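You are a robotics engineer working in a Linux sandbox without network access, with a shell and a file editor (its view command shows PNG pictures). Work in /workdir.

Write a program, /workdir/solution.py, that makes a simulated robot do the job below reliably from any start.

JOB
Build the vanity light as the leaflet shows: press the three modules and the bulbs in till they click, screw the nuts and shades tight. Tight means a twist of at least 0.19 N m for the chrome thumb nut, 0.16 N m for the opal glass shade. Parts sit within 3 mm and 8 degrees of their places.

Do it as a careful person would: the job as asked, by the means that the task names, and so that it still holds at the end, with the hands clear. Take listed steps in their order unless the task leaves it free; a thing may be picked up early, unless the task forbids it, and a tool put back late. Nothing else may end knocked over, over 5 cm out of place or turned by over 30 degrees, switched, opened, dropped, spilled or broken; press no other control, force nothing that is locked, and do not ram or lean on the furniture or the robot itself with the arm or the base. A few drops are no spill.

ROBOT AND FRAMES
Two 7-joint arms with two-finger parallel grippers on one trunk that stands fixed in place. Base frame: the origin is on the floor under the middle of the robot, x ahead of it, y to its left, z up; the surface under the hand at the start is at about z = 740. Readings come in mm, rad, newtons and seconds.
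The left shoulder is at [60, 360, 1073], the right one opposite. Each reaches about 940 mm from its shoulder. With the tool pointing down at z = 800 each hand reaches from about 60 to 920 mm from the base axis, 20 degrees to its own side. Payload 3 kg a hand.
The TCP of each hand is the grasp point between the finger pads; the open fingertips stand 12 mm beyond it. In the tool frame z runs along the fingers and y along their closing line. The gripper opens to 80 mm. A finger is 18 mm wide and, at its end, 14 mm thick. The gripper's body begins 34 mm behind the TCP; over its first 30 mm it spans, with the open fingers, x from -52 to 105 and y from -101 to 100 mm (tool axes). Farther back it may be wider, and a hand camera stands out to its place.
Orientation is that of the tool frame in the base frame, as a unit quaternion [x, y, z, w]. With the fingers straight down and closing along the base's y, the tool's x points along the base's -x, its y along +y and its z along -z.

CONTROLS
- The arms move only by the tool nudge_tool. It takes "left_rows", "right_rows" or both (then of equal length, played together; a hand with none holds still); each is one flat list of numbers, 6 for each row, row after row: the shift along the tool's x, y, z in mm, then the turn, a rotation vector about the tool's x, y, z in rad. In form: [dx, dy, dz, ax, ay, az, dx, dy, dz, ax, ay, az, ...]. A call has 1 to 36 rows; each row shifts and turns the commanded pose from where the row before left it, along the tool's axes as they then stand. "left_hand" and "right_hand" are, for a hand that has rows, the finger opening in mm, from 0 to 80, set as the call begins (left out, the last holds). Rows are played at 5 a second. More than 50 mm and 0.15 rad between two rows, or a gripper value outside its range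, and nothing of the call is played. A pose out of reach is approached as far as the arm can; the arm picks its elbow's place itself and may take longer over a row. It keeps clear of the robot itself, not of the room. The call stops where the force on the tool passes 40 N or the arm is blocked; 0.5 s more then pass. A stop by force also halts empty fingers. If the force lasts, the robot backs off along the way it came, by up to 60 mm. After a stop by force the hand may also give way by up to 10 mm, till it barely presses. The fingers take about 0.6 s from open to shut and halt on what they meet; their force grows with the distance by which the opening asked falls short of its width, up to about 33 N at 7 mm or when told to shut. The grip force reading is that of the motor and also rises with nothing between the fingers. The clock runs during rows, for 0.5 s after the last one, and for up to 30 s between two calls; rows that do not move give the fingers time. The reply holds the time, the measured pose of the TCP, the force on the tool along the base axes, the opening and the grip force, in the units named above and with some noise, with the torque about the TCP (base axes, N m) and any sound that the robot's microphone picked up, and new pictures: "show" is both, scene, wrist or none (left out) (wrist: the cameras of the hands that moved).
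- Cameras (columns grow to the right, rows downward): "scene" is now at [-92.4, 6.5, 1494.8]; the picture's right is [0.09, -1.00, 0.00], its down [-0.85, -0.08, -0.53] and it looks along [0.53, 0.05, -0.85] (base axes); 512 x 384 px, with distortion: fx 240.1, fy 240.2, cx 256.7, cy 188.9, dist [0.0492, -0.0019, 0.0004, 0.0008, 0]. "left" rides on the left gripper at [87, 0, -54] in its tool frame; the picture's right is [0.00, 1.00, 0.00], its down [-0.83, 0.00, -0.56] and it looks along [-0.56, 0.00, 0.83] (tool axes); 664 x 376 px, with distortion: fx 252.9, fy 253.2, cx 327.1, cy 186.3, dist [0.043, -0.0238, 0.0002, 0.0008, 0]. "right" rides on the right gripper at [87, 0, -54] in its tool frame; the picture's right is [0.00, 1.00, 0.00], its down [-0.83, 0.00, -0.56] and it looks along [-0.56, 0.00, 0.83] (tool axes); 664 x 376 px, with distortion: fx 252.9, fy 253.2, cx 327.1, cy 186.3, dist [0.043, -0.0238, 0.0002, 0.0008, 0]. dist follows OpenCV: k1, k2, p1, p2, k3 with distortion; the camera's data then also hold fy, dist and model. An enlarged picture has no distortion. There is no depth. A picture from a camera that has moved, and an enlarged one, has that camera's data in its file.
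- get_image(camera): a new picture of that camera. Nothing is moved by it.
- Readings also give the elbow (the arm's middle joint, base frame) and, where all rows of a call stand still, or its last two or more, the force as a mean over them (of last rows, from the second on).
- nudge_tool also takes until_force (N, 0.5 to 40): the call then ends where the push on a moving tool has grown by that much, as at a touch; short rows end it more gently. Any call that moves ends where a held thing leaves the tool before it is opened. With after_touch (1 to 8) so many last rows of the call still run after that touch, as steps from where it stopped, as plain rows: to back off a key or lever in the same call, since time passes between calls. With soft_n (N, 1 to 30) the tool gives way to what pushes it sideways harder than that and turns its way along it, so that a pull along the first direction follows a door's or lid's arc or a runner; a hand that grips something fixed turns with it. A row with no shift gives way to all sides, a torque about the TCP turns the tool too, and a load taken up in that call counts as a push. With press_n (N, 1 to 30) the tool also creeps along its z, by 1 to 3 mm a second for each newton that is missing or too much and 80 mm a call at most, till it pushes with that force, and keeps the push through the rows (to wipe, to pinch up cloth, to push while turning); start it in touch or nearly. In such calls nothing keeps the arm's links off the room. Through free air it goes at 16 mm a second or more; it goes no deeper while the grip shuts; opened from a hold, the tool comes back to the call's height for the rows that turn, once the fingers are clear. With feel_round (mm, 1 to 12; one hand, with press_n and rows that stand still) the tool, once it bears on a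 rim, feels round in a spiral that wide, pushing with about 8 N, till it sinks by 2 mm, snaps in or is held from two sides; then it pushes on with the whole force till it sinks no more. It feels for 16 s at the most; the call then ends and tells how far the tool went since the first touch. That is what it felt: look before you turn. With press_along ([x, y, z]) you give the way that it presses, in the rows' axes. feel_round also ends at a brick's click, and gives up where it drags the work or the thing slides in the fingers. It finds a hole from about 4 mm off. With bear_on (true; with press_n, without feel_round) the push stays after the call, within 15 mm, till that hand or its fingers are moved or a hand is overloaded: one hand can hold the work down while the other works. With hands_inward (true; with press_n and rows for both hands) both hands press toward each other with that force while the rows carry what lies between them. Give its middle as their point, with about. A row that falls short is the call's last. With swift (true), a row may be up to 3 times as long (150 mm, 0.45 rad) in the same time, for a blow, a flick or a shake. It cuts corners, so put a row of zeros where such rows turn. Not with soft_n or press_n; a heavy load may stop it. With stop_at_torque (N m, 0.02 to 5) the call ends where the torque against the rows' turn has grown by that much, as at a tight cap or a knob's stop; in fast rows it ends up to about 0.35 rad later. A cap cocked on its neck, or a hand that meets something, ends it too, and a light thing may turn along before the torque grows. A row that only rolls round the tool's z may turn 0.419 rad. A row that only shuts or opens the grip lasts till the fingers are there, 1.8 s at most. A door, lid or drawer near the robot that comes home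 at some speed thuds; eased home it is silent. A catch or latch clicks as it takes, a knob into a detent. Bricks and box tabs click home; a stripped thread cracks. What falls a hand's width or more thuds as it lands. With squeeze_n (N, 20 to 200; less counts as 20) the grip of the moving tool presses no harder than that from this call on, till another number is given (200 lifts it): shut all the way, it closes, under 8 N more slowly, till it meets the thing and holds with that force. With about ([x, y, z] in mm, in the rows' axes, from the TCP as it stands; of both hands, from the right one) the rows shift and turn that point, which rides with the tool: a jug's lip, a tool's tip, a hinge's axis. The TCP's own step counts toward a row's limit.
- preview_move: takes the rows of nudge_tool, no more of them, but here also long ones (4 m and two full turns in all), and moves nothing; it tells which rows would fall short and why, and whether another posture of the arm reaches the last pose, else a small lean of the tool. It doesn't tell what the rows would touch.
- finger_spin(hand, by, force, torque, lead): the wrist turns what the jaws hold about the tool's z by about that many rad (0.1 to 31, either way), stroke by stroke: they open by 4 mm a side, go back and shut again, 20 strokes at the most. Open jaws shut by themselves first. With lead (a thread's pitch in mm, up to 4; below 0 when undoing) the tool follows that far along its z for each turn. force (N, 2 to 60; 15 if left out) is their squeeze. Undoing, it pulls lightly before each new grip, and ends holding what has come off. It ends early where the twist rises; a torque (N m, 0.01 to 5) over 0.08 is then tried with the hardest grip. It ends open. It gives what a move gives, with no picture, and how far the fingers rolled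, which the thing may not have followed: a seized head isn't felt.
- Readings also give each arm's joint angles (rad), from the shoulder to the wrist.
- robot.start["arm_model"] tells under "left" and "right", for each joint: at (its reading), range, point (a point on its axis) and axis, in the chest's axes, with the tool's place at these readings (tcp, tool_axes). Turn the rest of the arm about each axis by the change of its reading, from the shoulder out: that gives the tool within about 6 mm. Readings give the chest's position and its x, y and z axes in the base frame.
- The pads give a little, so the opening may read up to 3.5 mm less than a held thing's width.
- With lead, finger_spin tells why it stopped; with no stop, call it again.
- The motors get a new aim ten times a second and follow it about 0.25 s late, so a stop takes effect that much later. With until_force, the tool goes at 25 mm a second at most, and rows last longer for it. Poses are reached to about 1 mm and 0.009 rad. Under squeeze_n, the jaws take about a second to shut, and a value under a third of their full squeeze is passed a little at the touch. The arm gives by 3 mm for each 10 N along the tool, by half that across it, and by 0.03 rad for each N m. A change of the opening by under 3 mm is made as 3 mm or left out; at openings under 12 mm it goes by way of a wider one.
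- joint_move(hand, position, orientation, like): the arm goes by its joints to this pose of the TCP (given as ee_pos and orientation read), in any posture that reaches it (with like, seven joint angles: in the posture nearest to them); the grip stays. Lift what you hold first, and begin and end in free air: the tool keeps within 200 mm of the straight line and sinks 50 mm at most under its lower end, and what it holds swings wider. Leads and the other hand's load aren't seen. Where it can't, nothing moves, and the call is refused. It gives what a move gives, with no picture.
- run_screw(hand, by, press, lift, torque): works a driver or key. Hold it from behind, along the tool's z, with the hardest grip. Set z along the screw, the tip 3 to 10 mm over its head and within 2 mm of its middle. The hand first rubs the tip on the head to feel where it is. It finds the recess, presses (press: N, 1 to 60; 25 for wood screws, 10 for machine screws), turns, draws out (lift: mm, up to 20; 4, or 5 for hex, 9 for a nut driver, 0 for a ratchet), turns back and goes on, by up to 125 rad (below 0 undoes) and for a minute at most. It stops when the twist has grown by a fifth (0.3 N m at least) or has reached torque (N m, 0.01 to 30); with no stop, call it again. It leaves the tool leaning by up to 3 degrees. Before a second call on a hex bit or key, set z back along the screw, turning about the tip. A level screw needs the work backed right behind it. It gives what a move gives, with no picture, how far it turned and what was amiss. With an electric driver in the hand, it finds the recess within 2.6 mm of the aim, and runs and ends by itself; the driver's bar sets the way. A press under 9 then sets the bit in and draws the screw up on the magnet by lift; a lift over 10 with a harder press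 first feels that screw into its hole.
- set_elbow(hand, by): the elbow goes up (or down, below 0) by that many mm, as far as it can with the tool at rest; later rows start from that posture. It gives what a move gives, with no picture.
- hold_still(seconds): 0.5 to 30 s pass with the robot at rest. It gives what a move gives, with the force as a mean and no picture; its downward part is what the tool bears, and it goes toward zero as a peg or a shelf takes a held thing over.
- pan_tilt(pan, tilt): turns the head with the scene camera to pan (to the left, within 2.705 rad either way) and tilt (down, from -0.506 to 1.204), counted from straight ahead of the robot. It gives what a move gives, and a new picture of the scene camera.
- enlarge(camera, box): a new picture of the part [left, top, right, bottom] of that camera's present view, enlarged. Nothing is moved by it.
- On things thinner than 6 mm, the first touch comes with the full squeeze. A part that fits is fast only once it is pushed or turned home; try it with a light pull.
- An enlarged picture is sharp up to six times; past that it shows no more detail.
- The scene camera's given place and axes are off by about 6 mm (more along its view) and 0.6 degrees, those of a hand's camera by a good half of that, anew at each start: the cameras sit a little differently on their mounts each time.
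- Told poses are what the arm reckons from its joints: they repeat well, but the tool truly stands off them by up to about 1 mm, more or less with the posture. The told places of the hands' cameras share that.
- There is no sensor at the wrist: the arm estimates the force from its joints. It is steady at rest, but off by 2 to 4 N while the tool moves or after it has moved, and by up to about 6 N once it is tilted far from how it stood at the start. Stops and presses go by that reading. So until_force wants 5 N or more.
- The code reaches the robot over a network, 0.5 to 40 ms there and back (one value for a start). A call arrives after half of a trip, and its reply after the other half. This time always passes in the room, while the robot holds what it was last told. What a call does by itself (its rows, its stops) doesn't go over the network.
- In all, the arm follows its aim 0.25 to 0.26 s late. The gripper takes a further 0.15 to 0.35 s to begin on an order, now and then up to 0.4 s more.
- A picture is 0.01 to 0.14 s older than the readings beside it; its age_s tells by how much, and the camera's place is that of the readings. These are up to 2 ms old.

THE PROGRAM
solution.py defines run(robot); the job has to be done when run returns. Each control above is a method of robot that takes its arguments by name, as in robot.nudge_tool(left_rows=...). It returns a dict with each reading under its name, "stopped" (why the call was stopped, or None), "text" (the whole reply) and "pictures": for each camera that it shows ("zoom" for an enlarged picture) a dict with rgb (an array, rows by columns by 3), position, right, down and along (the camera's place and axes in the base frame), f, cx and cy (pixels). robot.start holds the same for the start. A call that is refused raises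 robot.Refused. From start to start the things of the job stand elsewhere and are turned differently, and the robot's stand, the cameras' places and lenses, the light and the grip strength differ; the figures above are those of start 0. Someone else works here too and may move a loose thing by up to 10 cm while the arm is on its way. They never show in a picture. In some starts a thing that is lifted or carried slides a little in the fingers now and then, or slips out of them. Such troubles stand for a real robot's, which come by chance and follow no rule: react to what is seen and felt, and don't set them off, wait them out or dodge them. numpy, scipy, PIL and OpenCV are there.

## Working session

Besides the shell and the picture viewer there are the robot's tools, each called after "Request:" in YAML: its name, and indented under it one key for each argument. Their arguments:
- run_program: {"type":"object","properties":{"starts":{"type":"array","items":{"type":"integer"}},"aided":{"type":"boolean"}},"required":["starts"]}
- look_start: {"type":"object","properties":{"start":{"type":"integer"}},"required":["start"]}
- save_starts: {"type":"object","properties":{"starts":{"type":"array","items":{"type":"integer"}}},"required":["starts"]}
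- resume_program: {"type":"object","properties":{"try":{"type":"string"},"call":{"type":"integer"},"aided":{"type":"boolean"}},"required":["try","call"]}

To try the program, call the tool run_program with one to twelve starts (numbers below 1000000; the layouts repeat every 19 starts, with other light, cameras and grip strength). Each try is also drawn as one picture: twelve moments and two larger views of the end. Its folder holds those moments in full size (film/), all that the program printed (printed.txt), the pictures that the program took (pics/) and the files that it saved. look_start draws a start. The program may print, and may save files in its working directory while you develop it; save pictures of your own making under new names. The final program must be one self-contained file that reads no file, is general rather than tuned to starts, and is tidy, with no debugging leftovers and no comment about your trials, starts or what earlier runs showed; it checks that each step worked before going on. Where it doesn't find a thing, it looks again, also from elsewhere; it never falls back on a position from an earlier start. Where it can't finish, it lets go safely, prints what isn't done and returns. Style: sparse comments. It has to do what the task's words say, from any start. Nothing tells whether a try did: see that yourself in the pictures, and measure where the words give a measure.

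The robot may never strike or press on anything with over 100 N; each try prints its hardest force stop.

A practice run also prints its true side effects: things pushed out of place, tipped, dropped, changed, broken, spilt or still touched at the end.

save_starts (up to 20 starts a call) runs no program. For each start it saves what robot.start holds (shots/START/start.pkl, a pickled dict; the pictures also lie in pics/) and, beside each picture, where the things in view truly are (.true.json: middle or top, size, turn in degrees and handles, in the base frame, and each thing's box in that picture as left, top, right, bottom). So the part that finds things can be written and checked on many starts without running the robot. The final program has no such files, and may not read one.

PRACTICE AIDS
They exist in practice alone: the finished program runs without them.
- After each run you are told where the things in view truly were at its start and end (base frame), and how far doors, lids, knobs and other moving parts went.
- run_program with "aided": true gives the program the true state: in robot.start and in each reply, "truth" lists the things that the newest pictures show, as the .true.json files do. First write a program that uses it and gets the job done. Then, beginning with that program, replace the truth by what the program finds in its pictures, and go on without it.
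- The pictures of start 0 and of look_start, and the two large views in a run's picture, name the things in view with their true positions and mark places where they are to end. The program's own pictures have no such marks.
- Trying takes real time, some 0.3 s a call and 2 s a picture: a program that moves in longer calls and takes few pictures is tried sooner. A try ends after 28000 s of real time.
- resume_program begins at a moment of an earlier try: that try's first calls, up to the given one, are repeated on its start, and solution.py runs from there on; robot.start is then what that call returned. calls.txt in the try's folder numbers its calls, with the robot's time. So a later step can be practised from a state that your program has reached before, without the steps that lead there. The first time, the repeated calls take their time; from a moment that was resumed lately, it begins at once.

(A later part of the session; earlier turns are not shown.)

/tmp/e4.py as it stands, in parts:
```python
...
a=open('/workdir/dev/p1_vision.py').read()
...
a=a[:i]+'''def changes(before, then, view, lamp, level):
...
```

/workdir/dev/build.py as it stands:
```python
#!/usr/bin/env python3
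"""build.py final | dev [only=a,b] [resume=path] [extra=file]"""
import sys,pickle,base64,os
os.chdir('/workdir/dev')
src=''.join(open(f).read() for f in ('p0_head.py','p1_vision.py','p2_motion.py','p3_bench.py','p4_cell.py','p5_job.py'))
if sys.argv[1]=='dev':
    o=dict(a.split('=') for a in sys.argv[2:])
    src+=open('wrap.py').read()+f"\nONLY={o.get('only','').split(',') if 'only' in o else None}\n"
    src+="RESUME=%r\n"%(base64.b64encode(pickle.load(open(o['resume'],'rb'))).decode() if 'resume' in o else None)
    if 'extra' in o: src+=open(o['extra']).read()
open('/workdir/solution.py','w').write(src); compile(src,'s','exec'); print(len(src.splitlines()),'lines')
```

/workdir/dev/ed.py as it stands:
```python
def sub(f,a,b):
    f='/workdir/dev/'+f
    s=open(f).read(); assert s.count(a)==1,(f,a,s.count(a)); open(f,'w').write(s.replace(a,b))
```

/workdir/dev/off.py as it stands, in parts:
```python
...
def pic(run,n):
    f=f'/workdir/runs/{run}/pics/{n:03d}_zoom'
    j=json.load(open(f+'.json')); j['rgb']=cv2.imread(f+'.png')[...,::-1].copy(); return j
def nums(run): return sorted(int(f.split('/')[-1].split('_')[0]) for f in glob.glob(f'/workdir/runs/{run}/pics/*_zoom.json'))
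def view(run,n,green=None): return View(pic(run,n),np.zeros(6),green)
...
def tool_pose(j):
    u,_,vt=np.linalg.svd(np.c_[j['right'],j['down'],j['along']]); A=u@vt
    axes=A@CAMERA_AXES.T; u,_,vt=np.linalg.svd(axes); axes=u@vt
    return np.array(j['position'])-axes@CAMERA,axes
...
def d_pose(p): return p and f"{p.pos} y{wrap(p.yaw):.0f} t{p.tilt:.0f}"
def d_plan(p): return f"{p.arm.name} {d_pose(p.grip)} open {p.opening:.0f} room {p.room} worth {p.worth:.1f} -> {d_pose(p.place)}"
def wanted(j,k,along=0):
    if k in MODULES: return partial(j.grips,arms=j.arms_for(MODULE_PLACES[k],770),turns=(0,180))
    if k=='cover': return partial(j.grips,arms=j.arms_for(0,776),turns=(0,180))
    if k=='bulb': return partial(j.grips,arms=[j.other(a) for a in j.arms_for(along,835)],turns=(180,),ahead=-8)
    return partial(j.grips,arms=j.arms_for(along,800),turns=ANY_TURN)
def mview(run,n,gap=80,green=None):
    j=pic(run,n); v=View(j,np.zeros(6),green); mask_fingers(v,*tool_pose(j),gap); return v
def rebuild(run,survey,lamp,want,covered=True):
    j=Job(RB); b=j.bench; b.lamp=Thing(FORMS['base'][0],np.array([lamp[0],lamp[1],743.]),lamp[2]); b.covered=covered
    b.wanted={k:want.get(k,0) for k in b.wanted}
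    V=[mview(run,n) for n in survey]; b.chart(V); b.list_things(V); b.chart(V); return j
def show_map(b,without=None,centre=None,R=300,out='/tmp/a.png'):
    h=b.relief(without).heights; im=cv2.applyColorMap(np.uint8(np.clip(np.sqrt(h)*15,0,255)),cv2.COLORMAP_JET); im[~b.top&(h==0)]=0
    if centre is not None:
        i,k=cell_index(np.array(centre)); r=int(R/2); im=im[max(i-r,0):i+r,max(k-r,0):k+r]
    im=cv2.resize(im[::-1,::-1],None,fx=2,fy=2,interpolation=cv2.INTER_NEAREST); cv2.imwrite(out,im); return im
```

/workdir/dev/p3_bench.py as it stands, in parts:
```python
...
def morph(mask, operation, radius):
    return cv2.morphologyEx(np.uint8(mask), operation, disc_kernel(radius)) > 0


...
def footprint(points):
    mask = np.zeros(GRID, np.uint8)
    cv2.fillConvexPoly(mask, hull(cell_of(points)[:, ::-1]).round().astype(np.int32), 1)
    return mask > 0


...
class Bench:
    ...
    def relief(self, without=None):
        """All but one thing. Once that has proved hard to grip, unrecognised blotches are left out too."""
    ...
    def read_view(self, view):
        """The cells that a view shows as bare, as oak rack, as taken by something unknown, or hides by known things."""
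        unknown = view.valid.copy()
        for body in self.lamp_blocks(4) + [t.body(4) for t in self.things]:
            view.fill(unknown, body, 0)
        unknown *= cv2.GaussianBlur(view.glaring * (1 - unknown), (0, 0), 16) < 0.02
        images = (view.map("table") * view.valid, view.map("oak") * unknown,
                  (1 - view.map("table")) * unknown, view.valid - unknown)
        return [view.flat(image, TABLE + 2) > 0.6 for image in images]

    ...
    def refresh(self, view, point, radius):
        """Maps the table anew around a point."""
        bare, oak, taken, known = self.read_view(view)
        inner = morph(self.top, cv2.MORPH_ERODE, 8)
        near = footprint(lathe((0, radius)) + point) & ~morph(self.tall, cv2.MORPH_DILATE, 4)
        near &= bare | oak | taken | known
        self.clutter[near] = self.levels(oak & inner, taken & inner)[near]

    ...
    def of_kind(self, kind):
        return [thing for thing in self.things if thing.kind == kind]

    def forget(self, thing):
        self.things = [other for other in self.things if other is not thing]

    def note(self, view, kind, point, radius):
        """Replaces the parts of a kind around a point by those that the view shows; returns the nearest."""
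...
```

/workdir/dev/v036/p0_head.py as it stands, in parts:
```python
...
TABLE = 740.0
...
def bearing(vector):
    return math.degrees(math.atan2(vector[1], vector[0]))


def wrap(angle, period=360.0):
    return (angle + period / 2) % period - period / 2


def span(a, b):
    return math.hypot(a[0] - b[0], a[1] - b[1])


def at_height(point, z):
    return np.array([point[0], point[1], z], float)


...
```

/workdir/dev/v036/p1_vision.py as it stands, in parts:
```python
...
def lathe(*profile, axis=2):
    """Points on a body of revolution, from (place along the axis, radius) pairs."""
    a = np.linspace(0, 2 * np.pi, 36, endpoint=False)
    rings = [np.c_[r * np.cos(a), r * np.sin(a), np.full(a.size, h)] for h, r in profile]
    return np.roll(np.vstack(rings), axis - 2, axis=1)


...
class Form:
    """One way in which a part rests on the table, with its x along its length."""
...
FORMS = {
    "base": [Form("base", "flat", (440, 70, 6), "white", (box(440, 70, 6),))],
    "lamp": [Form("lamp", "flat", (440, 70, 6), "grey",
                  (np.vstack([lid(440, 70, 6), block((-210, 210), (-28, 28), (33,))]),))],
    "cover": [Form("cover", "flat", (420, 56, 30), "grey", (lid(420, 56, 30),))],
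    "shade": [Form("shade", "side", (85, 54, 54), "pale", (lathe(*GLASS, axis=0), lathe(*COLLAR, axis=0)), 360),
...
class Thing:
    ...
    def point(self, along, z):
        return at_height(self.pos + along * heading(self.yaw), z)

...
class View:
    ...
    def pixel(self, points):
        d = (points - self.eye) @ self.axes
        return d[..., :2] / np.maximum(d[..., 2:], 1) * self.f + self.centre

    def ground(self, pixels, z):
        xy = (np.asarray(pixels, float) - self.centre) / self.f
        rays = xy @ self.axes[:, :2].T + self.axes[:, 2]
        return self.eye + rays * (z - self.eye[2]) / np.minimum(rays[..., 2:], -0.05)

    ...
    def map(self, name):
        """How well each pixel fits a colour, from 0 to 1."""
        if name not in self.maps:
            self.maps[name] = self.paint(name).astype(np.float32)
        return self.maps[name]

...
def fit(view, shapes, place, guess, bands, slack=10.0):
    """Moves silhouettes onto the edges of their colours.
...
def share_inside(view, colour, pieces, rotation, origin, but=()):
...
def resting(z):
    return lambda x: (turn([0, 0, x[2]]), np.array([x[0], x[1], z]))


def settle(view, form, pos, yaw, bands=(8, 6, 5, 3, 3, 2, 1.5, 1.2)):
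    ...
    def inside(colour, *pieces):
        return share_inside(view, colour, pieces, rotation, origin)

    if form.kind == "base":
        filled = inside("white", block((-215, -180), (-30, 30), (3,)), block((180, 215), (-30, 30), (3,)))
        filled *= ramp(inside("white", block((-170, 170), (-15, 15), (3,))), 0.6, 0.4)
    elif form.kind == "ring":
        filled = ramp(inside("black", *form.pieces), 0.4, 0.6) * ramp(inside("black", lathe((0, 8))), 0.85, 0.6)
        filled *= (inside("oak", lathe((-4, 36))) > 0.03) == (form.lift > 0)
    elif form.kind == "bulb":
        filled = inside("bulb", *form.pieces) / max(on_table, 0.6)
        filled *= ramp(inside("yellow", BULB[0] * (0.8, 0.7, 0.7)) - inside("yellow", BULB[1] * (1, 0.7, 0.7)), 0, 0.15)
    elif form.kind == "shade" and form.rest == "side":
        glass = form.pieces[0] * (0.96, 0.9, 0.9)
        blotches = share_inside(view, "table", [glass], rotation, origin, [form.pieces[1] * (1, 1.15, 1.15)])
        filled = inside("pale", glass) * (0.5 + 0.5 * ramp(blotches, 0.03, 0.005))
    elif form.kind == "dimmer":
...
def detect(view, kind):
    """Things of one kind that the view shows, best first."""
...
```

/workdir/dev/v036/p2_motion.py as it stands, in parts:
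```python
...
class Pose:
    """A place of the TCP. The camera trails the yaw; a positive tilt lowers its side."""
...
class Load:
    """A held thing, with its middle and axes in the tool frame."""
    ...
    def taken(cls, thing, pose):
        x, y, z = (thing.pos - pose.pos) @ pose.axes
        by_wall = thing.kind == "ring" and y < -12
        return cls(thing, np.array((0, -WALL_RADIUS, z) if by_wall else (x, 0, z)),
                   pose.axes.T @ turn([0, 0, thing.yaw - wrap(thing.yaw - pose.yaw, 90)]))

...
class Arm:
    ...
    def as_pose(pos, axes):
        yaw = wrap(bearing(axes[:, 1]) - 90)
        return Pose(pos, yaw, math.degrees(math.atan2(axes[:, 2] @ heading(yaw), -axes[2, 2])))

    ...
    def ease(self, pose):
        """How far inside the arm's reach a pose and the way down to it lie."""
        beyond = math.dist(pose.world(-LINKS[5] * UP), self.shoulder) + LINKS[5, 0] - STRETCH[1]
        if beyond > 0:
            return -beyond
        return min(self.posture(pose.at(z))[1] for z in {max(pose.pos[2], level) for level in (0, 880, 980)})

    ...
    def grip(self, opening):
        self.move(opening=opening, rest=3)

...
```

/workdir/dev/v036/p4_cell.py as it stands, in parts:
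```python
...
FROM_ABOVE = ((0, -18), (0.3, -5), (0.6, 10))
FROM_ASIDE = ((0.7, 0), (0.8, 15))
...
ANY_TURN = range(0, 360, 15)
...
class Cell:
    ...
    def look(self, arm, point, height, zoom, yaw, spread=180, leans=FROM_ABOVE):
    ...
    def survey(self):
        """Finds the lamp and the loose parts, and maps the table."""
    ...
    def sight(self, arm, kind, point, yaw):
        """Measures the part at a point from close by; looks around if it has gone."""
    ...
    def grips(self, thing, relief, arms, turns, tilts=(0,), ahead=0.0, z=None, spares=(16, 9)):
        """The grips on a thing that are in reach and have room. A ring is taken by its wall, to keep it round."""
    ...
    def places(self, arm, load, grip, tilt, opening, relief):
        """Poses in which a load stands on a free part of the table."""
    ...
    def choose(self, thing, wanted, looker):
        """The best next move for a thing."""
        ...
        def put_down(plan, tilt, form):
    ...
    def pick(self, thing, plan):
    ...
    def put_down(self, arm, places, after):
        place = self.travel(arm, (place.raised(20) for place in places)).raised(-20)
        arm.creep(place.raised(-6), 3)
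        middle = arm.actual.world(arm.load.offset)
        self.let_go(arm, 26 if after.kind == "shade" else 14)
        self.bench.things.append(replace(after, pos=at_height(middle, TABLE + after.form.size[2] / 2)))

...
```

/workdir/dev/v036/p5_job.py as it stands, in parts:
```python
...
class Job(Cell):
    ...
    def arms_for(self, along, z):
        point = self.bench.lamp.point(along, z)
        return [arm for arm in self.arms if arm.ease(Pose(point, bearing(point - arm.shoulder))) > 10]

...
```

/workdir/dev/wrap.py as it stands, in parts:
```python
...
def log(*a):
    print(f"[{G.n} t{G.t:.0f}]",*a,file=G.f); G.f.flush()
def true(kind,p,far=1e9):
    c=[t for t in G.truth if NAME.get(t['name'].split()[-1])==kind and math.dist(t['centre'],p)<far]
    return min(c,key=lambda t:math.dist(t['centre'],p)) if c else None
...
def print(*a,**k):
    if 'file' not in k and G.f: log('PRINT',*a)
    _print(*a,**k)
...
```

View /tmp/a.png

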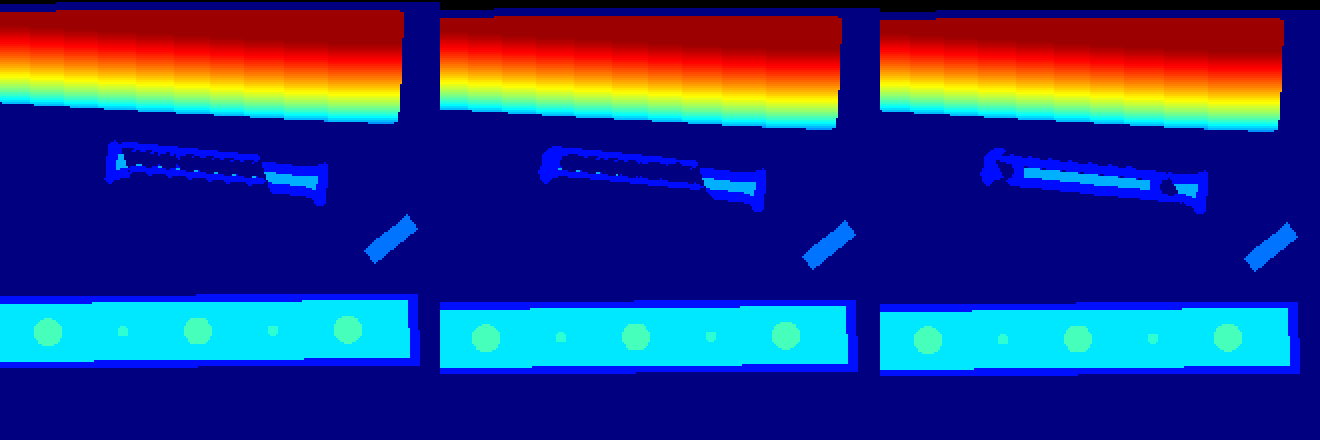

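```bash
cd /workdir/dev; sed -n 552,600p ../runs/036_start68/calls.txt | awk '{printf "%s:%s:%s ",$1,$2,substr($4,1,5)}'; echo; python3 - <<'E'
from off import *
R='036_start68'
gl,gr=view(R,6).green,view(R,15).green; print(gl,gr)
j=rebuild(R,[525,528,533,536,539,542],(646,-59,90.5),dict(bulb=3,shade=3,ring=1)); b=j.bench
print([(t.kind,t.pos,t.form.lift,round(t.score,2)) for t in b.of_kind('ring')]); ims=[show_map(b,None,(760,-80),220)]
print([(a.name,round(a.ease(Pose(b.lamp.point(150,784),bearing(b.lamp.point(150,784)-a.shoulder))))) for a in j.arms])
p=np.array([762,-80,744.])
for n in [m for m in nums(R) if 545<m<700]:
    q=pic(R,n); pos,axes=tool_pose(q); P=Arm.as_pose(pos,axes)
    print(n,d_pose(P),q['f'],[round(a.ease(P)) for a in j.arms],view(R,n).green*10,[[(t.pos,t.form.lift,round(t.score,2)) for t in detect(mview(R,n,20,g),'ring') if span(t.pos,p)<80] for g in (gr,)])
cv2.imwrite('/tmp/a.png',np.hstack([i for i in ims]))
E
```

```text
552:1179.8:nudge 553:1180.8:joint 554:1181.8:nudge 555:1181.8:enlar 556:1183.9:joint 557:1185.9:joint 558:1186.8:nudge 559:1188.9:joint 560:1189.8:nudge 561:1189.8:enlar 562:1192.0:joint 563:1193.0:nudge 564:1193.0:enlar 565:1195.0:joint 566:1195.9:nudge 567:1197.9:joint 568:1199.3:nudge 569:1199.3:enlar 570:1201.5:joint 571:1202.4:nudge 572:1202.4:enlar 573:1204.2:joint 574:1205.2:nudge 575:1205.2:enlar 576:1207.7:joint 577:1208.6:nudge 578:1208.6:enlar 579:1216.3:joint 580:1217.6:nudge 581:1217.6:enlar 582:1219.1:nudge 583:1224.1:joint 584:1225.0:nudge 585:1225.0:enlar 586:1230.3:joint 587:1231.7:nudge 588:1231.7:enlar 589:1233.1:nudge 590:1238.2:joint 591:1239.1:nudge 592:1239.1:enlar 593:1240.6:joint 594:1241.9:nudge 595:1241.9:enlar 596:1243.6:nudge 597:1244.8:joint 598:1246.1:nudge 599:1246.2:enlar 600:1247.6:nudge 
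[-0.2 -0.3  4.5] [-0.4 -0.3  4.7]
[('ring', array([779.3, -15.7, 753. ]), 9, 0.93)]
[('left', 95), ('right', 48)]
546 [726.1 -46.  864.6] y-150 t-18 513.5 [36, 55] [-3.2 -3.2 46.1] [[(array([783.9, -10.7, 753. ]), 9, 0.73)]]
550 [681.3 -57.  930.5] y1 t0 331.9 [38, 94] [-3.5 -3.3 46.3] [[(array([777.7, -16.3, 753. ]), 9, 0.65)]]
551 [681.3 -57.  930.4] y1 t0 246.9 [38, 94] [-3.5 -3.3 47. ] [[(array([778.5, -16.4, 753. ]), 9, 0.76)]]
555 [774.9 -27.9 789.8] y152 t-15 512.6 [25, 30] [-3.2 -3.4 43.6] [[]]
570 [740.6 -16.5 854.6] y107 t-18 511.6 [-26, 11] [-3.2 -3.2 45.7] [[(array([764.9, -81. , 744. ]), 0, 1.0)]]
574 [ 759.9 -145.6 1045.3] y-90 t-18 331.9 [-122, 58] [-3.3 -3.1 47. ] [[(array([760.3, -75.3, 744. ]), 0, 0.66)]]
577 [756.6 -75.4 861.3] y120 t-18 513.2 [-34, 40] [-3.2 -3.2 45. ] [[]]
581 [ 790.3 -198.7 1051.4] y-90 t-18 331.9 [-180, 36] [-3.3 -3.1 47.8] [[(array([760.1, -74.9, 744. ]), 0, 0.73)]]
584 [ 762.1 -144.8  854.7] y-90 t-18 512.2 [-108, 68] [-3.2 -3.2 45.8] [[(array([759.9, -76.2, 744. ]), 0, 1.0)]]
588 [ 763.2 -145.8 1044.6] y-90 t-18 331.6 [-125, 55] [-3.3 -3.2 46.5] [[(array([760.2, -76.6, 753. ]), 9, 0.36)]]
593 [742.5 -68.1 861. ] y-150 t-18 512.7 [11, 46] [-3.2 -3.2 46.7] [[]]
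598 [ 800.3 -101.  1051.5] y-90 t-18 332.1 [-128, 9] [-3.2 -3.1 48.2] [[(array([760.6, -75.7, 744. ]), 0, 0.61)]]
601 [ 763.2 -144.9  854.7] y-90 t-18 512.0 [-109, 67] [-3.2 -3.2 46. ] [[(array([759.6, -76.3, 744. ]), 0, 1.0)]]
605 [ 763.6 -144.  1045.5] y-90 t-18 331.9 [-123, 54] [-3.2 -3.1 47.2] [[(array([760.5, -76.4, 753. ]), 9, 0.39)]]
611 [ 675.   319.6 1070.7] y-0 t-10 358.6 [102, -167] [-2.1 -2.9 47.5] [[]]
614 [ 383.6  320.1 1058.6] y0 t-20 359.0 [99, -10] [-2.2 -2.8 47.7] [[]]
619 [ 383.4 -369.3 1059.5] y-0 t-20 359.0 [-53, 98] [-3.6 -3.3 47. ] [[]]
622 [ 676.8 -370.  1071.2] y-0 t-10 358.7 [-203, 103] [-3.4 -3.3 47.4] [[(array([757.7, -79.9, 744. ]), 0, 0.78)]]
625 [ 677.1   -9.7 1071.3] y-0 t-10 358.8 [10, 18] [-3.4 -3.3 47.2] [[(array([758.9, -80.8, 744. ]), 0, 0.88)]]
628 [ 383.8   -9.7 1059.4] y0 t-20 359.0 [173, 166] [-3.5 -3.3 47.9] [[]]
631 [718.4 -29.4 854.5] y133 t-18 512.3 [3, 65] [-3.2 -3.2 45.4] [[(array([765.5, -79.6, 744. ]), 0, 1.0)]]
635 [ 762.9 -145.  1045.3] y-90 t-18 331.9 [-124, 55] [-3.2 -3.1 48. ] [[(array([760.4, -75.4, 744. ]), 0, 0.6)]]
639 [717.4 -30.4 855.5] y133 t-18 513.4 [2, 66] [-3.2 -3.2 45.8] [[(array([765.4, -79.8, 744. ]), 0, 1.0)]]
643 [ 762.8 -144.  1045.5] y-90 t-18 331.8 [-124, 54] [-3.2 -3.1 47.7] [[(array([760.3, -75.2, 744. ]), 0, 0.6)]]
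646 [ 775.3 -100.   872.4] y-60 t-5 534.9 [-71, 22] [-3.2 -3.3 45.8] [[(array([758.7, -77.5, 744. ]), 0, 0.97)]]
650 [ 762.1 -145.7  855.3] y-90 t-18 512.4 [-108, 68] [-3.2 -3.2 45.9] [[(array([759.7, -76.4, 744. ]), 0, 1.0)]]
654 [ 763.  -144.7 1045.4] y-90 t-18 332.0 [-124, 55] [-3.2 -3.1 47.5] [[]]
657 [755.8 -86.8 862.2] y120 t-18 513.8 [-29, 46] [-3.2 -3.3 45. ] [[]]
661 [ 789.1 -211.5 1051.5] y-90 t-18 331.8 [-187, 38] [-3.3 -3.1 47.7] [[(array([760. , -74.9, 744. ]), 0, 0.75)]]
664 [ 762.  -145.4  854.4] y-90 t-18 511.0 [-108, 68] [-3.2 -3.2 46.6] [[(array([759.8, -76.1, 744. ]), 0, 1.0)]]
668 [ 762.4 -145.4 1045.7] y-90 t-18 331.9 [-124, 56] [-3.3 -3.1 47. ] [[(array([760.6, -76.4, 753. ]), 9, 0.36)]]
671 [ 775.  -101.9  872.1] y-60 t-5 534.4 [-71, 23] [-3.3 -3.3 45.2] [[(array([758.6, -77.7, 744. ]), 0, 0.98)]]
675 [ 762.  -145.3  856.1] y-90 t-18 514.4 [-109, 69] [-3.2 -3.2 45.2] [[(array([759.7, -76.2, 744. ]), 0, 1.0)]]
679 [ 761.6 -145.4 1045.1] y-90 t-18 331.8 [-123, 56] [-3.2 -3.1 47.5] [[(array([760.3, -76.7, 753. ]), 9, 0.37)]]
682 [757.2 -76.4 860.6] y120 t-18 512.0 [-33, 40] [-3.2 -3.2 45.2] [[]]
686 [ 789.8 -199.2 1050.3] y-90 t-18 331.6 [-180, 36] [-3.3 -3.1 47.4] [[(array([760.1, -75. , 744. ]), 0, 0.71)]]
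690 [ 761.6 -145.8  854.7] y-90 t-18 512.0 [-108, 68] [-3.2 -3.2 46.4] [[(array([759.7, -76.4, 744. ]), 0, 1.0)]]
694 [ 762.8 -145.3 1044.7] y-90 t-18 331.6 [-124, 55] [-3.2 -3.1 47.2] [[(array([760.3, -75.3, 744. ]), 0, 0.59)]]
697 [ 775.3 -100.5  871.9] y-60 t-5 534.2 [-71, 22] [-3.3 -3.3 44.1] [[(array([758.7, -77.7, 744. ]), 0, 0.97)]]
```

```bash
cd /workdir/dev; cat vis.py; cat > t21.py <<'E'
from off import *
import sys
def rawscore(v,form,p):
    z=TABLE+form.lift+4
    x,sh=fit(v,[(form.colour,form.pieces)],resting(z),[p[0],p[1],0],(8,6,5,3,3,2,1.5,1.2),(10,10,30))
    rot,o=resting(z)(x)
    return sh[0,0],[share_inside(v,'oak',[lathe((-4,r))],rot,o) for r in (13,28,36)],o
np.set_printoptions(precision=2)
def go(R,ns,p):
    for n in ns:
        v=mview(R,n,20); r=[rawscore(v,f,v.ground(v.pixel(np.array(p,float)),TABLE+f.lift+4)) for f in FORMS['ring']]
        print(R,n,'f',round(v.f),'s9 %.2f s0 %.2f'%(r[0][0],r[1][0]),np.array(r[0][1]),np.array(r[1][1]))
go('036_start68',[570,584,601,631,646,650,574,588,622,625],(761,-77,744))
go('036_start68',[546,550,539],(780,-14,753))
go('036_start68',[433,437],(785,-155,753))
go('036_start68',[467,22],(790,-82,753))
go('036_start68',[501,22],(795,-8,753))
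E
python3 t21.py
```

```text
import sys; sys.path.insert(0,'/workdir/dev')
exec(''.join(open('/workdir/dev/'+f).read() for f in ('p0_head.py','p1_vision.py','p2_motion.py','p3_bench.py','p4_cell.py','p5_job.py')))
from data import *
from show import sheet
np.set_printoptions(precision=2,suppress=True,linewidth=170)
def fingers(v,q,gap=80):
    p,R=q['pose']
    for s in (-1,1):
        pts=np.vstack([block((-11,11),(s*(gap/2-2),s*(gap/2+17)),(13.5,-8)),block((-15,15),(s*gap/2,s*(gap/2+32)),(-34,))])
        v.hide(pts@R.T+p)
def mk(q,mount=np.zeros(6)):
    v=View(q,mount); fingers(v,q); return v
def draw(img,v,t,col=(255,0,255)):
    R=turn([0,0,t.yaw]); pts,_=outline(v,t.form.pieces,R,t.pos,3.)
    for u in v.pixel(pts@R.T+t.pos).round().astype(int):
        if 0<=u[0]<img.shape[1] and 0<=u[1]<img.shape[0]: img[u[1],u[0]]=col
    u=v.pixel(t.pos).astype(int); cv2.putText(img,f"{t.kind[:3]} {t.form.rest[0]} {t.score:.2f}",(int(u[0])-20,int(u[1])-14),0,0.4,(255,255,0),1)
NAME={'base':'base','cover':'cover','ring':'ring','module':'dimmer','carrier':'fuse','block':'terminal','nut':'nut','bulb':'bulb','shade':'shade'}
def kind(t): return NAME.get(t['name'].split()[-1])
def mapimg(b):
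    h=b.relief().heights; im=np.zeros(GRID+(3,),np.uint8); im[b.top]=(30,70,40)
    im[h>0]=(200,140,60); im[h>7]=(230,230,90); im[h>27]=(120,160,255); im[h>50]=(255,255,255); im[(b.clutter>50)]=(255,60,60); im[b.tall]=(200,0,200)
    return np.ascontiguousarray(im[::-1,::-1])
import glob,pickle,os
def runviews(d):
    d=d if d.startswith('/') else glob.glob('/workdir/runs/'+d)[0]
    V=pickle.load(open(d+'/views.pkl','rb')); F=sorted(glob.glob(d+'/pics/*_zoom.png'),key=lambda f:int(os.path.basename(f).split('_')[0]))
    F=F[len(F)-len(V):] if len(F)>len(V) else F
    for v,f in zip(V,F): v['file']=f
    return {v['n']:v for v in V}
def rgb(v): return np.ascontiguousarray(cv2.imread(v['file'])[:,:,::-1])
def view(v,show_load=False):
    w=View(dict(v['pic'],rgb=rgb(v)),v['mount'],v['green']); pos,axes=v['pose']; inner=v['gap']/2-(0 if show_load else 2)
    finger=np.vstack([block((-11,11),(inner,inner+19),(13.5,-8)),block((-15,15),(inner,inner+34),(-34,))])
    for p in (finger,finger*(1,-1,1)): w.hide(p@axes.T+pos)
    if v['load'] and not show_load:
        k,r,o,a=v['load']; f=[f for f in FORMS[k] if f.rest==r][0]; w.hide((f.body@a.T+o)@axes.T+pos)
    return w
import zlib
def th3(x): return x and Thing(FORMS[x[0]][x[1]],*x[2:])
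def bench_of(path):
    st=pickle.loads(zlib.decompress(pickle.load(open(path,'rb')))); b=Bench(); b.__dict__.update(st['bench']); b.lamp=th3(b.lamp); b.things=[th3(t) for t in b.things]; return b
036_start68 570 f 512 s9 0.40 s0 1.00 [0.   0.   0.04] [0.   0.   0.03]
036_start68 584 f 512 s9 0.40 s0 1.00 [0.   0.   0.04] [0.   0.   0.03]
036_start68 601 f 512 s9 0.40 s0 1.00 [0.   0.   0.04] [0.   0.   0.03]
036_start68 631 f 512 s9 0.39 s0 1.00 [0.   0.   0.04] [0.   0.   0.03]
036_start68 646 f 535 s9 0.44 s0 0.97 [0.   0.   0.04] [0.   0.   0.02]
036_start68 650 f 512 s9 0.39 s0 1.00 [0.   0.   0.04] [0.   0.   0.03]
036_start68 574 f 332 s9 0.74 s0 0.99 [0.   0.   0.03] [0.   0.   0.03]
036_start68 588 f 332 s9 0.68 s0 0.98 [0.   0.   0.03] [0.   0.   0.03]
036_start68 622 f 359 s9 0.56 s0 0.75 [0.   0.   0.04] [0.   0.   0.03]
036_start68 625 f 359 s9 0.74 s0 0.98 [0.   0.   0.04] [0.   0.   0.03]
036_start68 546 f 514 s9 0.72 s0 0.55 [0.15 0.1  0.13] [0.16 0.08 0.13]
036_start68 550 f 332 s9 0.60 s0 0.40 [0.4  0.15 0.16] [0.46 0.15 0.17]
036_start68 539 f 359 s9 0.93 s0 0.89 [0.28 0.13 0.15] [0.29 0.13 0.15]
036_start68 433 f 514 s9 0.96 s0 0.40 [0.07 0.07 0.14] [0.06 0.07 0.14]
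036_start68 437 f 332 s9 0.84 s0 0.80 [0.28 0.22 0.25] [0.3  0.22 0.25]
036_start68 467 f 514 s9 0.95 s0 0.39 [0.09 0.07 0.09] [0.08 0.06 0.09]
036_start68 22 f 359 s9 0.89 s0 0.88 [0.2  0.15 0.15] [0.21 0.15 0.16]
036_start68 501 f 514 s9 0.92 s0 0.38 [0.12 0.08 0.14] [0.1  0.07 0.12]
036_start68 22 f 359 s9 0.88 s0 0.86 [0.22 0.18 0.21] [0.22 0.17 0.21]
```

```bash
cd /workdir/dev; python3 - <<'E'
from ed import sub
sub('p1_vision.py','''        filled *= (inside("oak", lathe((-4, 36))) > 0.03) == (form.lift > 0)''','''        filled *= 1 if (inside("oak", lathe((-4, 28))) > 0.03) == (form.lift > 0) else 0.75''')
E
python3 - <<'E'
from off import *
R='036_start68'
j=rebuild(R,[525,528,533,536,539,542],(646,-59,90.5),dict(bulb=3,shade=3,ring=1)); b=j.bench
ims=[show_map(b,None,(760,-80),220)]
for n,p in ((546,(779,-16,753)),(570,(765,-81,744)),(646,(765,-81,744))):
    p=np.array(p,float)
    v=mview(R,n,20,view(R,15).green);t=b.note(v,'ring',p,45); b.refresh(v,p,130); print(n,t.pos,t.form.lift,t.score)
    rel=b.relief(without=t)
    print([(p.arm.name[0],round(p.grip.yaw),p.room) for p in wanted(j,'ring',150)(t,rel)])
    for al in (150,-150):
      try: print(al,[a.name for a in j.arms_for(al,784)],d_plan(j.choose(t,partial(j.grips,arms=j.arms_for(al,784),turns=ANY_TURN),j.arms[1])))
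      except Exception as e: print('EX',repr(e))
    ims.append(show_map(b,t,(760,-80),220)); b.forget(t)
cv2.imwrite('/tmp/a.png',np.hstack([i for i in ims]))
E
```

```text
546 [783.9 -10.7 753. ] 9 0.7282029103968343
[]
150 ['left', 'right'] right [768.5  -5.  763.5] y70 t15 open 19 room 6 worth -4.7 -> [553.2 -63.7 753.8] y-20 t15
-150 ['right'] right [768.5  -5.  763.5] y70 t15 open 19 room 6 worth -4.7 -> [553.2 -63.7 753.8] y-20 t15
570 [764.9 -81.  744. ] 0 0.9998174516691102
[('r', 0, 2), ('r', 15, 2), ('r', 30, 16), ('r', 45, 16), ('r', 105, 6), ('r', 120, 6), ('r', 135, 10), ('r', 150, 4), ('r', 330, 6), ('r', 345, 2)]
150 ['left', 'right'] right [753.4 -69.3 754.5] y45 t0 open 19 room 16 worth 10.9 -> None
-150 ['right'] right [753.4 -69.3 754.5] y45 t0 open 19 room 16 worth 10.9 -> None
646 [758.7 -77.5 744. ] 0 0.9714547050310562
[('r', -7, 2), ('r', 8, 2), ('r', 23, 6), ('r', 38, 16), ('r', 53, 6), ('r', 113, 4), ('r', 143, 10), ('r', 158, 6), ('r', 323, 2), ('r', 338, 2)]
150 ['left', 'right'] right [748.6 -64.6 754.5] y38 t0 open 19 room 16 worth 11.5 -> None
-150 ['right'] right [748.6 -64.6 754.5] y38 t0 open 19 room 16 worth 11.5 -> None
```

View /tmp/a.png

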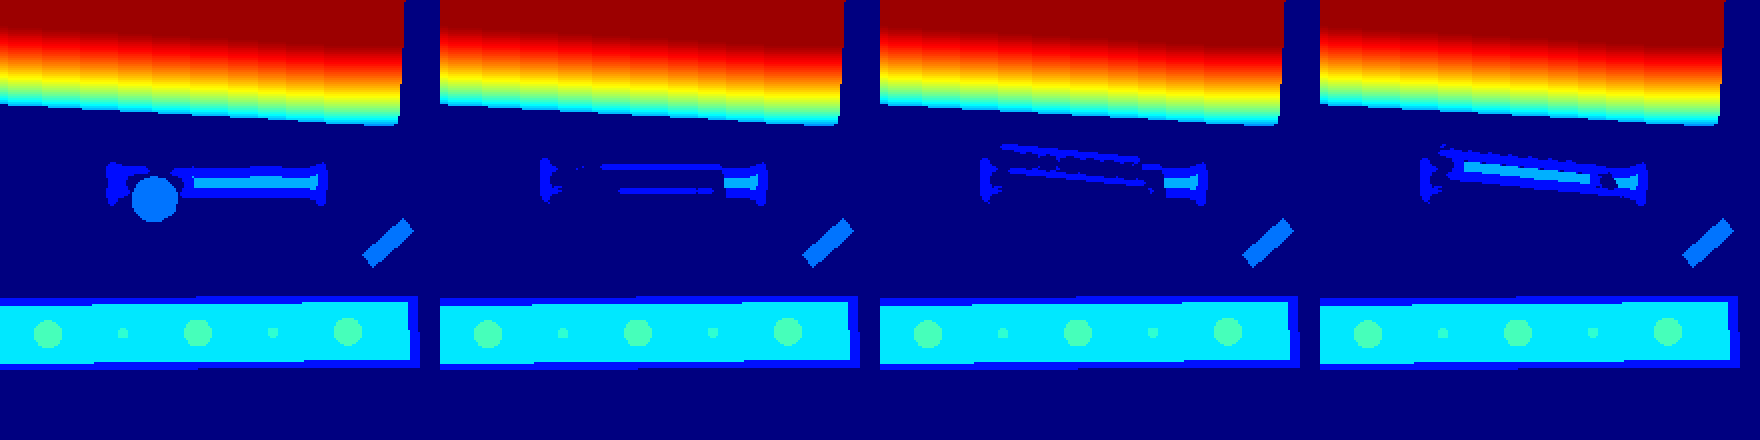

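```bash
cd /workdir/dev; cat > t22.py <<'E'
from off import *
R='036_start68'
j=rebuild(R,[611,614,619,622,625,628],(646,-59,90.5),dict(bulb=3,shade=3)); b=j.bench
g=view(R,15).green; p=np.array((765,-81,744.)); ims=[]
for n in (631,635,639,643): b.refresh(mview(R,n,20,g),p,130)
ims.append(show_map(b,None,(760,-80),150))
v=mview(R,646,20,g);t=b.note(v,'ring',p,45); b.refresh(v,p,130); print(t.pos,t.form.lift,t.score)
print([(p.arm.name[0],round(p.grip.yaw),p.room) for p in wanted(j,'ring',150)(t,b.relief(without=t))])
ims.append(show_map(b,t,(760,-80),150))
cv2.imwrite('/tmp/a.png',np.hstack([i for i in ims]))
E
python3 t22.py; python3 - <<'E'
from ed import sub
sub('p3_bench.py','"""The cells that a view shows as bare, as oak rack, as taken by something unknown, or hides by known things."""','"""The cells that a view shows as bare, as oak rack, as taken by something unknown, and at all."""')
sub('p3_bench.py','''        images = (view.map("table") * view.valid, view.map("oak") * unknown,
                  (1 - view.map("table")) * unknown, view.valid - unknown)''','''        table = view.map("table")
        images = table * view.valid, view.map("oak") * unknown, (1 - table) * unknown, view.valid''')
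sub('p3_bench.py','bare, oak, taken, known = self.read_view(view)','_, oak, taken, seen = self.read_view(view)')
sub('p3_bench.py','''        near = footprint(lathe((0, radius)) + point) & ~morph(self.tall, cv2.MORPH_DILATE, 4)
        near &= bare | oak | taken | known
''','''        near = seen & footprint(lathe((0, radius)) + point) & ~morph(self.tall, cv2.MORPH_DILATE, 4)
''')
E
python3 t22.py
```

```text
[758.7 -77.5 744. ] 0 0.9714547050310562
[('r', -7, 2), ('r', 338, 2)]
[758.7 -77.5 744. ] 0 0.9714547050310562
[('r', -7, 2), ('r', 8, 2), ('r', 23, 6), ('r', 38, 16), ('r', 53, 6), ('r', 113, 4), ('r', 143, 10), ('r', 158, 4), ('r', 323, 2), ('r', 338, 2)]
```

```bash
cd /workdir/dev; cat > x4.py <<'E'

def EXTRA(job):
    SIDE=Form("nut","side",(26,16,26),"grey",(lathe((-8,13),(8,13),axis=1),))
    FORMS['nut'].append(SIDE) if 0 else None
    job.survey()
    globals()['share_inside_']=share_inside
    nut=min(job.bench.of_kind('nut'),key=lambda t:min(span(t.pos,a.shoulder+(400,0,0)) for a in job.arms))
    arm=min(job.arms,key=lambda a:span(nut.pos,a.shoulder))
    nut=job.sight(arm,'nut',nut.pos,0)
    def truth():
        u=true('nut',nut.pos); log('PRINT truth',u); return u
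    for stage in range(4):
        relief=job.bench.relief(without=nut)
        plans=sorted(job.grips(nut,relief,[arm],ANY_TURN if not nut.form.period else (-90,),(25,),-4,max(nut.pos[2]+5,TABLE+16.5)),key=lambda p:-p.worth-20*(abs(wrap(p.grip.yaw))<50))
        plan=plans[0]; load=Load.taken(nut,plan.grip)
        place=next(job.places(arm,load,plan.grip,-52,plan.opening,relief))
        globals()['share_inside']=lambda *a:1
        try: job.pick(nut,plan)
        except Trouble as e:
            log('PRINT',e); job.pick(nut,plan)
        globals()['share_inside']=share_inside_
        form=FORMS['nut'][0] if stage%2 else SIDE
        job.put_down(arm,[place],Thing(form,place.pos,place.yaw+90)); nut=job.bench.things[-1]
        log('PRINT expected',nut.pos,nut.yaw)
        job.look(arm,nut.pos,190,2,place.yaw); u=truth()
        nut.pos=at_height(u['centre'],nut.pos[2])
        if stage<3:
            job.look(arm,nut.pos,190,2,place.yaw+60,30)
            job.look(arm,nut.pos,190,2,0,leans=FROM_ABOVE[1:])
            job.look(arm,nut.pos,380,1.3,0)
            if not stage%2: job.look(arm,nut.pos,140,4,place.yaw,30,FROM_ASIDE)
            truth()
    job.steps=lambda:[]
E
./build.py dev extra=x4.py
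```

```text
1892 lines
```

Request:
run_program:
  starts: [3,5,9,13]
  aided: true

```text
start 3: the program ran to its end; ended at 140 s after 95 calls; force stops 0; side effects: none; picture: runs/037_start3/film.png
truly, at the start (base frame, mm): lamp base middle [543.0, 9.0, 768.0], turned -95.0 degrees; chrome cover middle [402.0, -12.0, 755.0], turned -89.0 degrees; black seal ring middle [667.0, 99.0, 753.0], turned -99.0 degrees; black seal ring middle [656.0, 26.0, 753.0], turned -99.0 degrees; black seal ring middle [644.0, -47.0, 753.0], turned -99.0 degrees; black dimmer module middle [673.0, -440.0, 750.0], turned 110.0 degrees; red fuse carrier middle [394.0, -425.0, 748.0], turned 124.0 degrees; blue terminal block middle [517.0, -409.0, 749.0], turned -91.0 degrees; chrome thumb nut middle [672.0, -311.0, 748.0], turned 158.0 degrees; chrome thumb nut middle [685.0, 335.0, 748.0], turned -175.0 degrees; capsule bulb middle [664.0, -223.0, 748.0], turned 14.0 degrees; capsule bulb middle [629.0, -149.0, 748.0], turned -70.0 degrees; capsule bulb middle [515.0, -264.0, 748.0], turned -164.0 degrees; opal glass shade middle [619.0, 433.0, 767.0], turned -169.0 degrees; opal glass shade middle [567.0, 318.0, 767.0], turned 0.0 degrees; opal glass shade middle [772.0, 274.0, 767.0], turned 78.0 degrees
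truly, at the end (base frame, mm): lamp base middle [543.0, 9.0, 768.0], turned -95.0 degrees; chrome cover middle [402.0, -12.0, 755.0], turned -89.0 degrees; black seal ring middle [667.0, 99.0, 753.0], turned -99.0 degrees; black seal ring middle [656.0, 26.0, 753.0], turned -99.0 degrees; black seal ring middle [644.0, -47.0, 753.0], turned -99.0 degrees; black dimmer module middle [673.0, -440.0, 750.0], turned 110.0 degrees; red fuse carrier middle [394.0, -425.0, 748.0], turned 124.0 degrees; blue terminal block middle [517.0, -409.0, 749.0], turned -91.0 degrees; chrome thumb nut middle [754.0, -345.0, 748.0], turned -104.0 degrees; chrome thumb nut middle [685.0, 335.0, 748.0], turned -175.0 degrees; capsule bulb middle [664.0, -223.0, 748.0], turned 14.0 degrees; capsule bulb middle [629.0, -149.0, 748.0], turned -70.0 degrees; capsule bulb middle [515.0, -264.0, 748.0], turned -164.0 degrees; opal glass shade middle [619.0, 433.0, 767.0], turned -169.0 degrees; opal glass shade middle [567.0, 318.0, 767.0], turned 0.0 degrees; opal glass shade middle [772.0, 274.0, 767.0], turned 78.0 degrees
): EXTRA(job)
                             ~~~~~^^^^^
  File "solution.py", line 1874, in EXTRA
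    plan=plans[0]; load=Load.taken(nut,plan.grip)
         ~~~~~^^^
IndexError: list index out of range

start 5: the program ran to its end; ended at 235 s after 160 calls; force stops 0; side effects: none; picture: runs/037_start5/film.png
truly, at the start (base frame, mm): lamp base middle [528.0, 10.0, 768.0], turned -92.0 degrees; chrome cover middle [440.0, 0.0, 755.0], turned -90.0 degrees; black seal ring middle [702.0, 87.0, 753.0], turned -92.0 degrees; black seal ring middle [699.0, 13.0, 753.0], turned -92.0 degrees; black seal ring middle [697.0, -61.0, 753.0], turned -92.0 degrees; black dimmer module middle [447.0, -349.0, 750.0], turned -111.0 degrees; red fuse carrier middle [383.0, -132.0, 748.0], turned 95.0 degrees; blue terminal block middle [641.0, -144.0, 749.0], turned 83.0 degrees; chrome thumb nut middle [513.0, -363.0, 748.0], turned -149.0 degrees; chrome thumb nut middle [383.0, -5.0, 748.0], turned -179.0 degrees; capsule bulb middle [532.0, -414.0, 748.0], turned 0.0 degrees; capsule bulb middle [673.0, -377.0, 748.0], turned 122.0 degrees; capsule bulb middle [667.0, -227.0, 748.0], turned 26.0 degrees; opal glass shade middle [401.0, 328.0, 767.0], turned -84.0 degrees; opal glass shade middle [652.0, 206.0, 767.0], turned -164.0 degrees; opal glass shade middle [580.0, 422.0, 767.0], turned 36.0 degrees
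truly, at the end (base frame, mm): lamp base middle [528.0, 10.0, 768.0], turned -92.0 degrees; chrome cover middle [440.0, 0.0, 755.0], turned -90.0 degrees; black seal ring middle [702.0, 87.0, 753.0], turned -92.0 degrees; black seal ring middle [699.0, 13.0, 753.0], turned -92.0 degrees; black seal ring middle [697.0, -61.0, 753.0], turned -92.0 degrees; black dimmer module middle [447.0, -349.0, 750.0], turned -111.0 degrees; red fuse carrier middle [383.0, -132.0, 748.0], turned 95.0 degrees; blue terminal block middle [641.0, -144.0, 749.0], turned 83.0 degrees; chrome thumb nut middle [464.0, -475.0, 748.0], turned -123.0 degrees; chrome thumb nut middle [383.0, -5.0, 748.0], turned -179.0 degrees; capsule bulb middle [532.0, -414.0, 748.0], turned 0.0 degrees; capsule bulb middle [673.0, -377.0, 748.0], turned 122.0 degrees; capsule bulb middle [667.0, -227.0, 748.0], turned 26.0 degrees; opal glass shade middle [401.0, 328.0, 767.0], turned -84.0 degrees; opal glass shade middle [652.0, 206.0, 767.0], turned -164.0 degrees; opal glass shade middle [580.0, 422.0, 767.0], turned 36.0 degrees
): EXTRA(job)
                             ~~~~~^^^^^
  File "solution.py", line 1874, in EXTRA
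    plan=plans[0]; load=Load.taken(nut,plan.grip)
         ~~~~~^^^
IndexError: list index out of range

start 9: the program ran to its end; ended at 150 s after 93 calls; force stops 0; side effects: none; picture: runs/037_start9/film.png
truly, at the start (base frame, mm): lamp base middle [603.0, 117.0, 768.0], turned -91.0 degrees; chrome cover middle [513.0, 59.0, 755.0], turned -89.0 degrees; black seal ring middle [709.0, 51.0, 753.0], turned -81.0 degrees; black seal ring middle [720.0, -22.0, 753.0], turned -81.0 degrees; black seal ring middle [732.0, -95.0, 753.0], turned -81.0 degrees; black dimmer module middle [770.0, -249.0, 750.0], turned 59.0 degrees; red fuse carrier middle [423.0, -150.0, 748.0], turned 158.0 degrees; blue terminal block middle [582.0, -374.0, 749.0], turned 105.0 degrees; chrome thumb nut middle [414.0, -22.0, 748.0], turned 156.0 degrees; chrome thumb nut middle [443.0, 184.0, 748.0], turned -16.0 degrees; capsule bulb middle [420.0, -301.0, 748.0], turned -79.0 degrees; capsule bulb middle [517.0, -274.0, 748.0], turned -51.0 degrees; capsule bulb middle [473.0, -213.0, 748.0], turned -153.0 degrees; opal glass shade middle [742.0, 250.0, 767.0], turned -32.0 degrees; opal glass shade middle [722.0, 417.0, 767.0], turned 43.0 degrees; opal glass shade middle [619.0, 438.0, 767.0], turned -86.0 degrees
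truly, at the end (base frame, mm): lamp base middle [603.0, 117.0, 768.0], turned -91.0 degrees; chrome cover middle [513.0, 59.0, 755.0], turned -89.0 degrees; black seal ring middle [709.0, 51.0, 753.0], turned -81.0 degrees; black seal ring middle [720.0, -22.0, 753.0], turned -81.0 degrees; black seal ring middle [732.0, -95.0, 753.0], turned -81.0 degrees; black dimmer module middle [770.0, -249.0, 750.0], turned 59.0 degrees; red fuse carrier middle [423.0, -150.0, 748.0], turned 158.0 degrees; blue terminal block middle [582.0, -374.0, 749.0], turned 105.0 degrees; chrome thumb nut middle [414.0, -22.0, 748.0], turned 156.0 degrees; chrome thumb nut middle [488.0, 373.0, 753.0], turned -136.0 degrees; capsule bulb middle [420.0, -301.0, 748.0], turned -79.0 degrees; capsule bulb middle [517.0, -274.0, 748.0], turned -51.0 degrees; capsule bulb middle [473.0, -213.0, 748.0], turned -153.0 degrees; opal glass shade middle [742.0, 250.0, 767.0], turned -32.0 degrees; opal glass shade middle [722.0, 417.0, 767.0], turned 43.0 degrees; opal glass shade middle [619.0, 438.0, 767.0], turned -86.0 degrees
): EXTRA(job)
                             ~~~~~^^^^^
  File "solution.py", line 1874, in EXTRA
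    plan=plans[0]; load=Load.taken(nut,plan.grip)
         ~~~~~^^^
IndexError: list index out of range

start 13: the program ran to its end; ended at 92 s after 56 calls; force stops 0; side effects: none; picture: runs/037_start13/film.png
truly, at the start (base frame, mm): lamp base middle [516.0, 72.0, 768.0], turned -92.0 degrees; chrome cover middle [392.0, 73.0, 755.0], turned 87.0 degrees; black seal ring middle [645.0, 62.0, 753.0], turned -95.0 degrees; black seal ring middle [638.0, -12.0, 753.0], turned -95.0 degrees; black seal ring middle [632.0, -85.0, 753.0], turned -95.0 degrees; black dimmer module middle [346.0, -409.0, 750.0], turned 34.0 degrees; red fuse carrier middle [622.0, -308.0, 748.0], turned 42.0 degrees; blue terminal block middle [330.0, -271.0, 749.0], turned 36.0 degrees; chrome thumb nut middle [619.0, -170.0, 748.0], turned 50.0 degrees; chrome thumb nut middle [318.0, 191.0, 748.0], turned 116.0 degrees; capsule bulb middle [641.0, -410.0, 748.0], turned 81.0 degrees; capsule bulb middle [437.0, -402.0, 748.0], turned 48.0 degrees; capsule bulb middle [368.0, -185.0, 748.0], turned -118.0 degrees; opal glass shade middle [334.0, 354.0, 767.0], turned -79.0 degrees; opal glass shade middle [633.0, 362.0, 767.0], turned 37.0 degrees; opal glass shade middle [532.0, 499.0, 767.0], turned 34.0 degrees
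truly, at the end (base frame, mm): lamp base middle [516.0, 72.0, 768.0], turned -92.0 degrees; chrome cover middle [392.0, 73.0, 755.0], turned 87.0 degrees; black seal ring middle [645.0, 62.0, 753.0], turned -95.0 degrees; black seal ring middle [638.0, -12.0, 753.0], turned -95.0 degrees; black seal ring middle [632.0, -85.0, 753.0], turned -95.0 degrees; black dimmer module middle [346.0, -409.0, 750.0], turned 34.0 degrees; red fuse carrier middle [622.0, -308.0, 748.0], turned 42.0 degrees; blue terminal block middle [330.0, -271.0, 749.0], turned 36.0 degrees; chrome thumb nut middle [619.0, -170.0, 748.0], turned 50.0 degrees; chrome thumb nut middle [318.0, 191.0, 748.0], turned 116.0 degrees; capsule bulb middle [641.0, -410.0, 748.0], turned 81.0 degrees; capsule bulb middle [437.0, -402.0, 748.0], turned 48.0 degrees; capsule bulb middle [368.0, -185.0, 748.0], turned -118.0 degrees; opal glass shade middle [334.0, 354.0, 767.0], turned -79.0 degrees; opal glass shade middle [633.0, 362.0, 767.0], turned 37.0 degrees; opal glass shade middle [532.0, 499.0, 767.0], turned 34.0 degrees
): EXTRA(job)
                             ~~~~~^^^^^
  File "solution.py", line 1874, in EXTRA
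    plan=plans[0]; load=Load.taken(nut,plan.grip)
         ~~~~~^^^
IndexError: list index out of range
```

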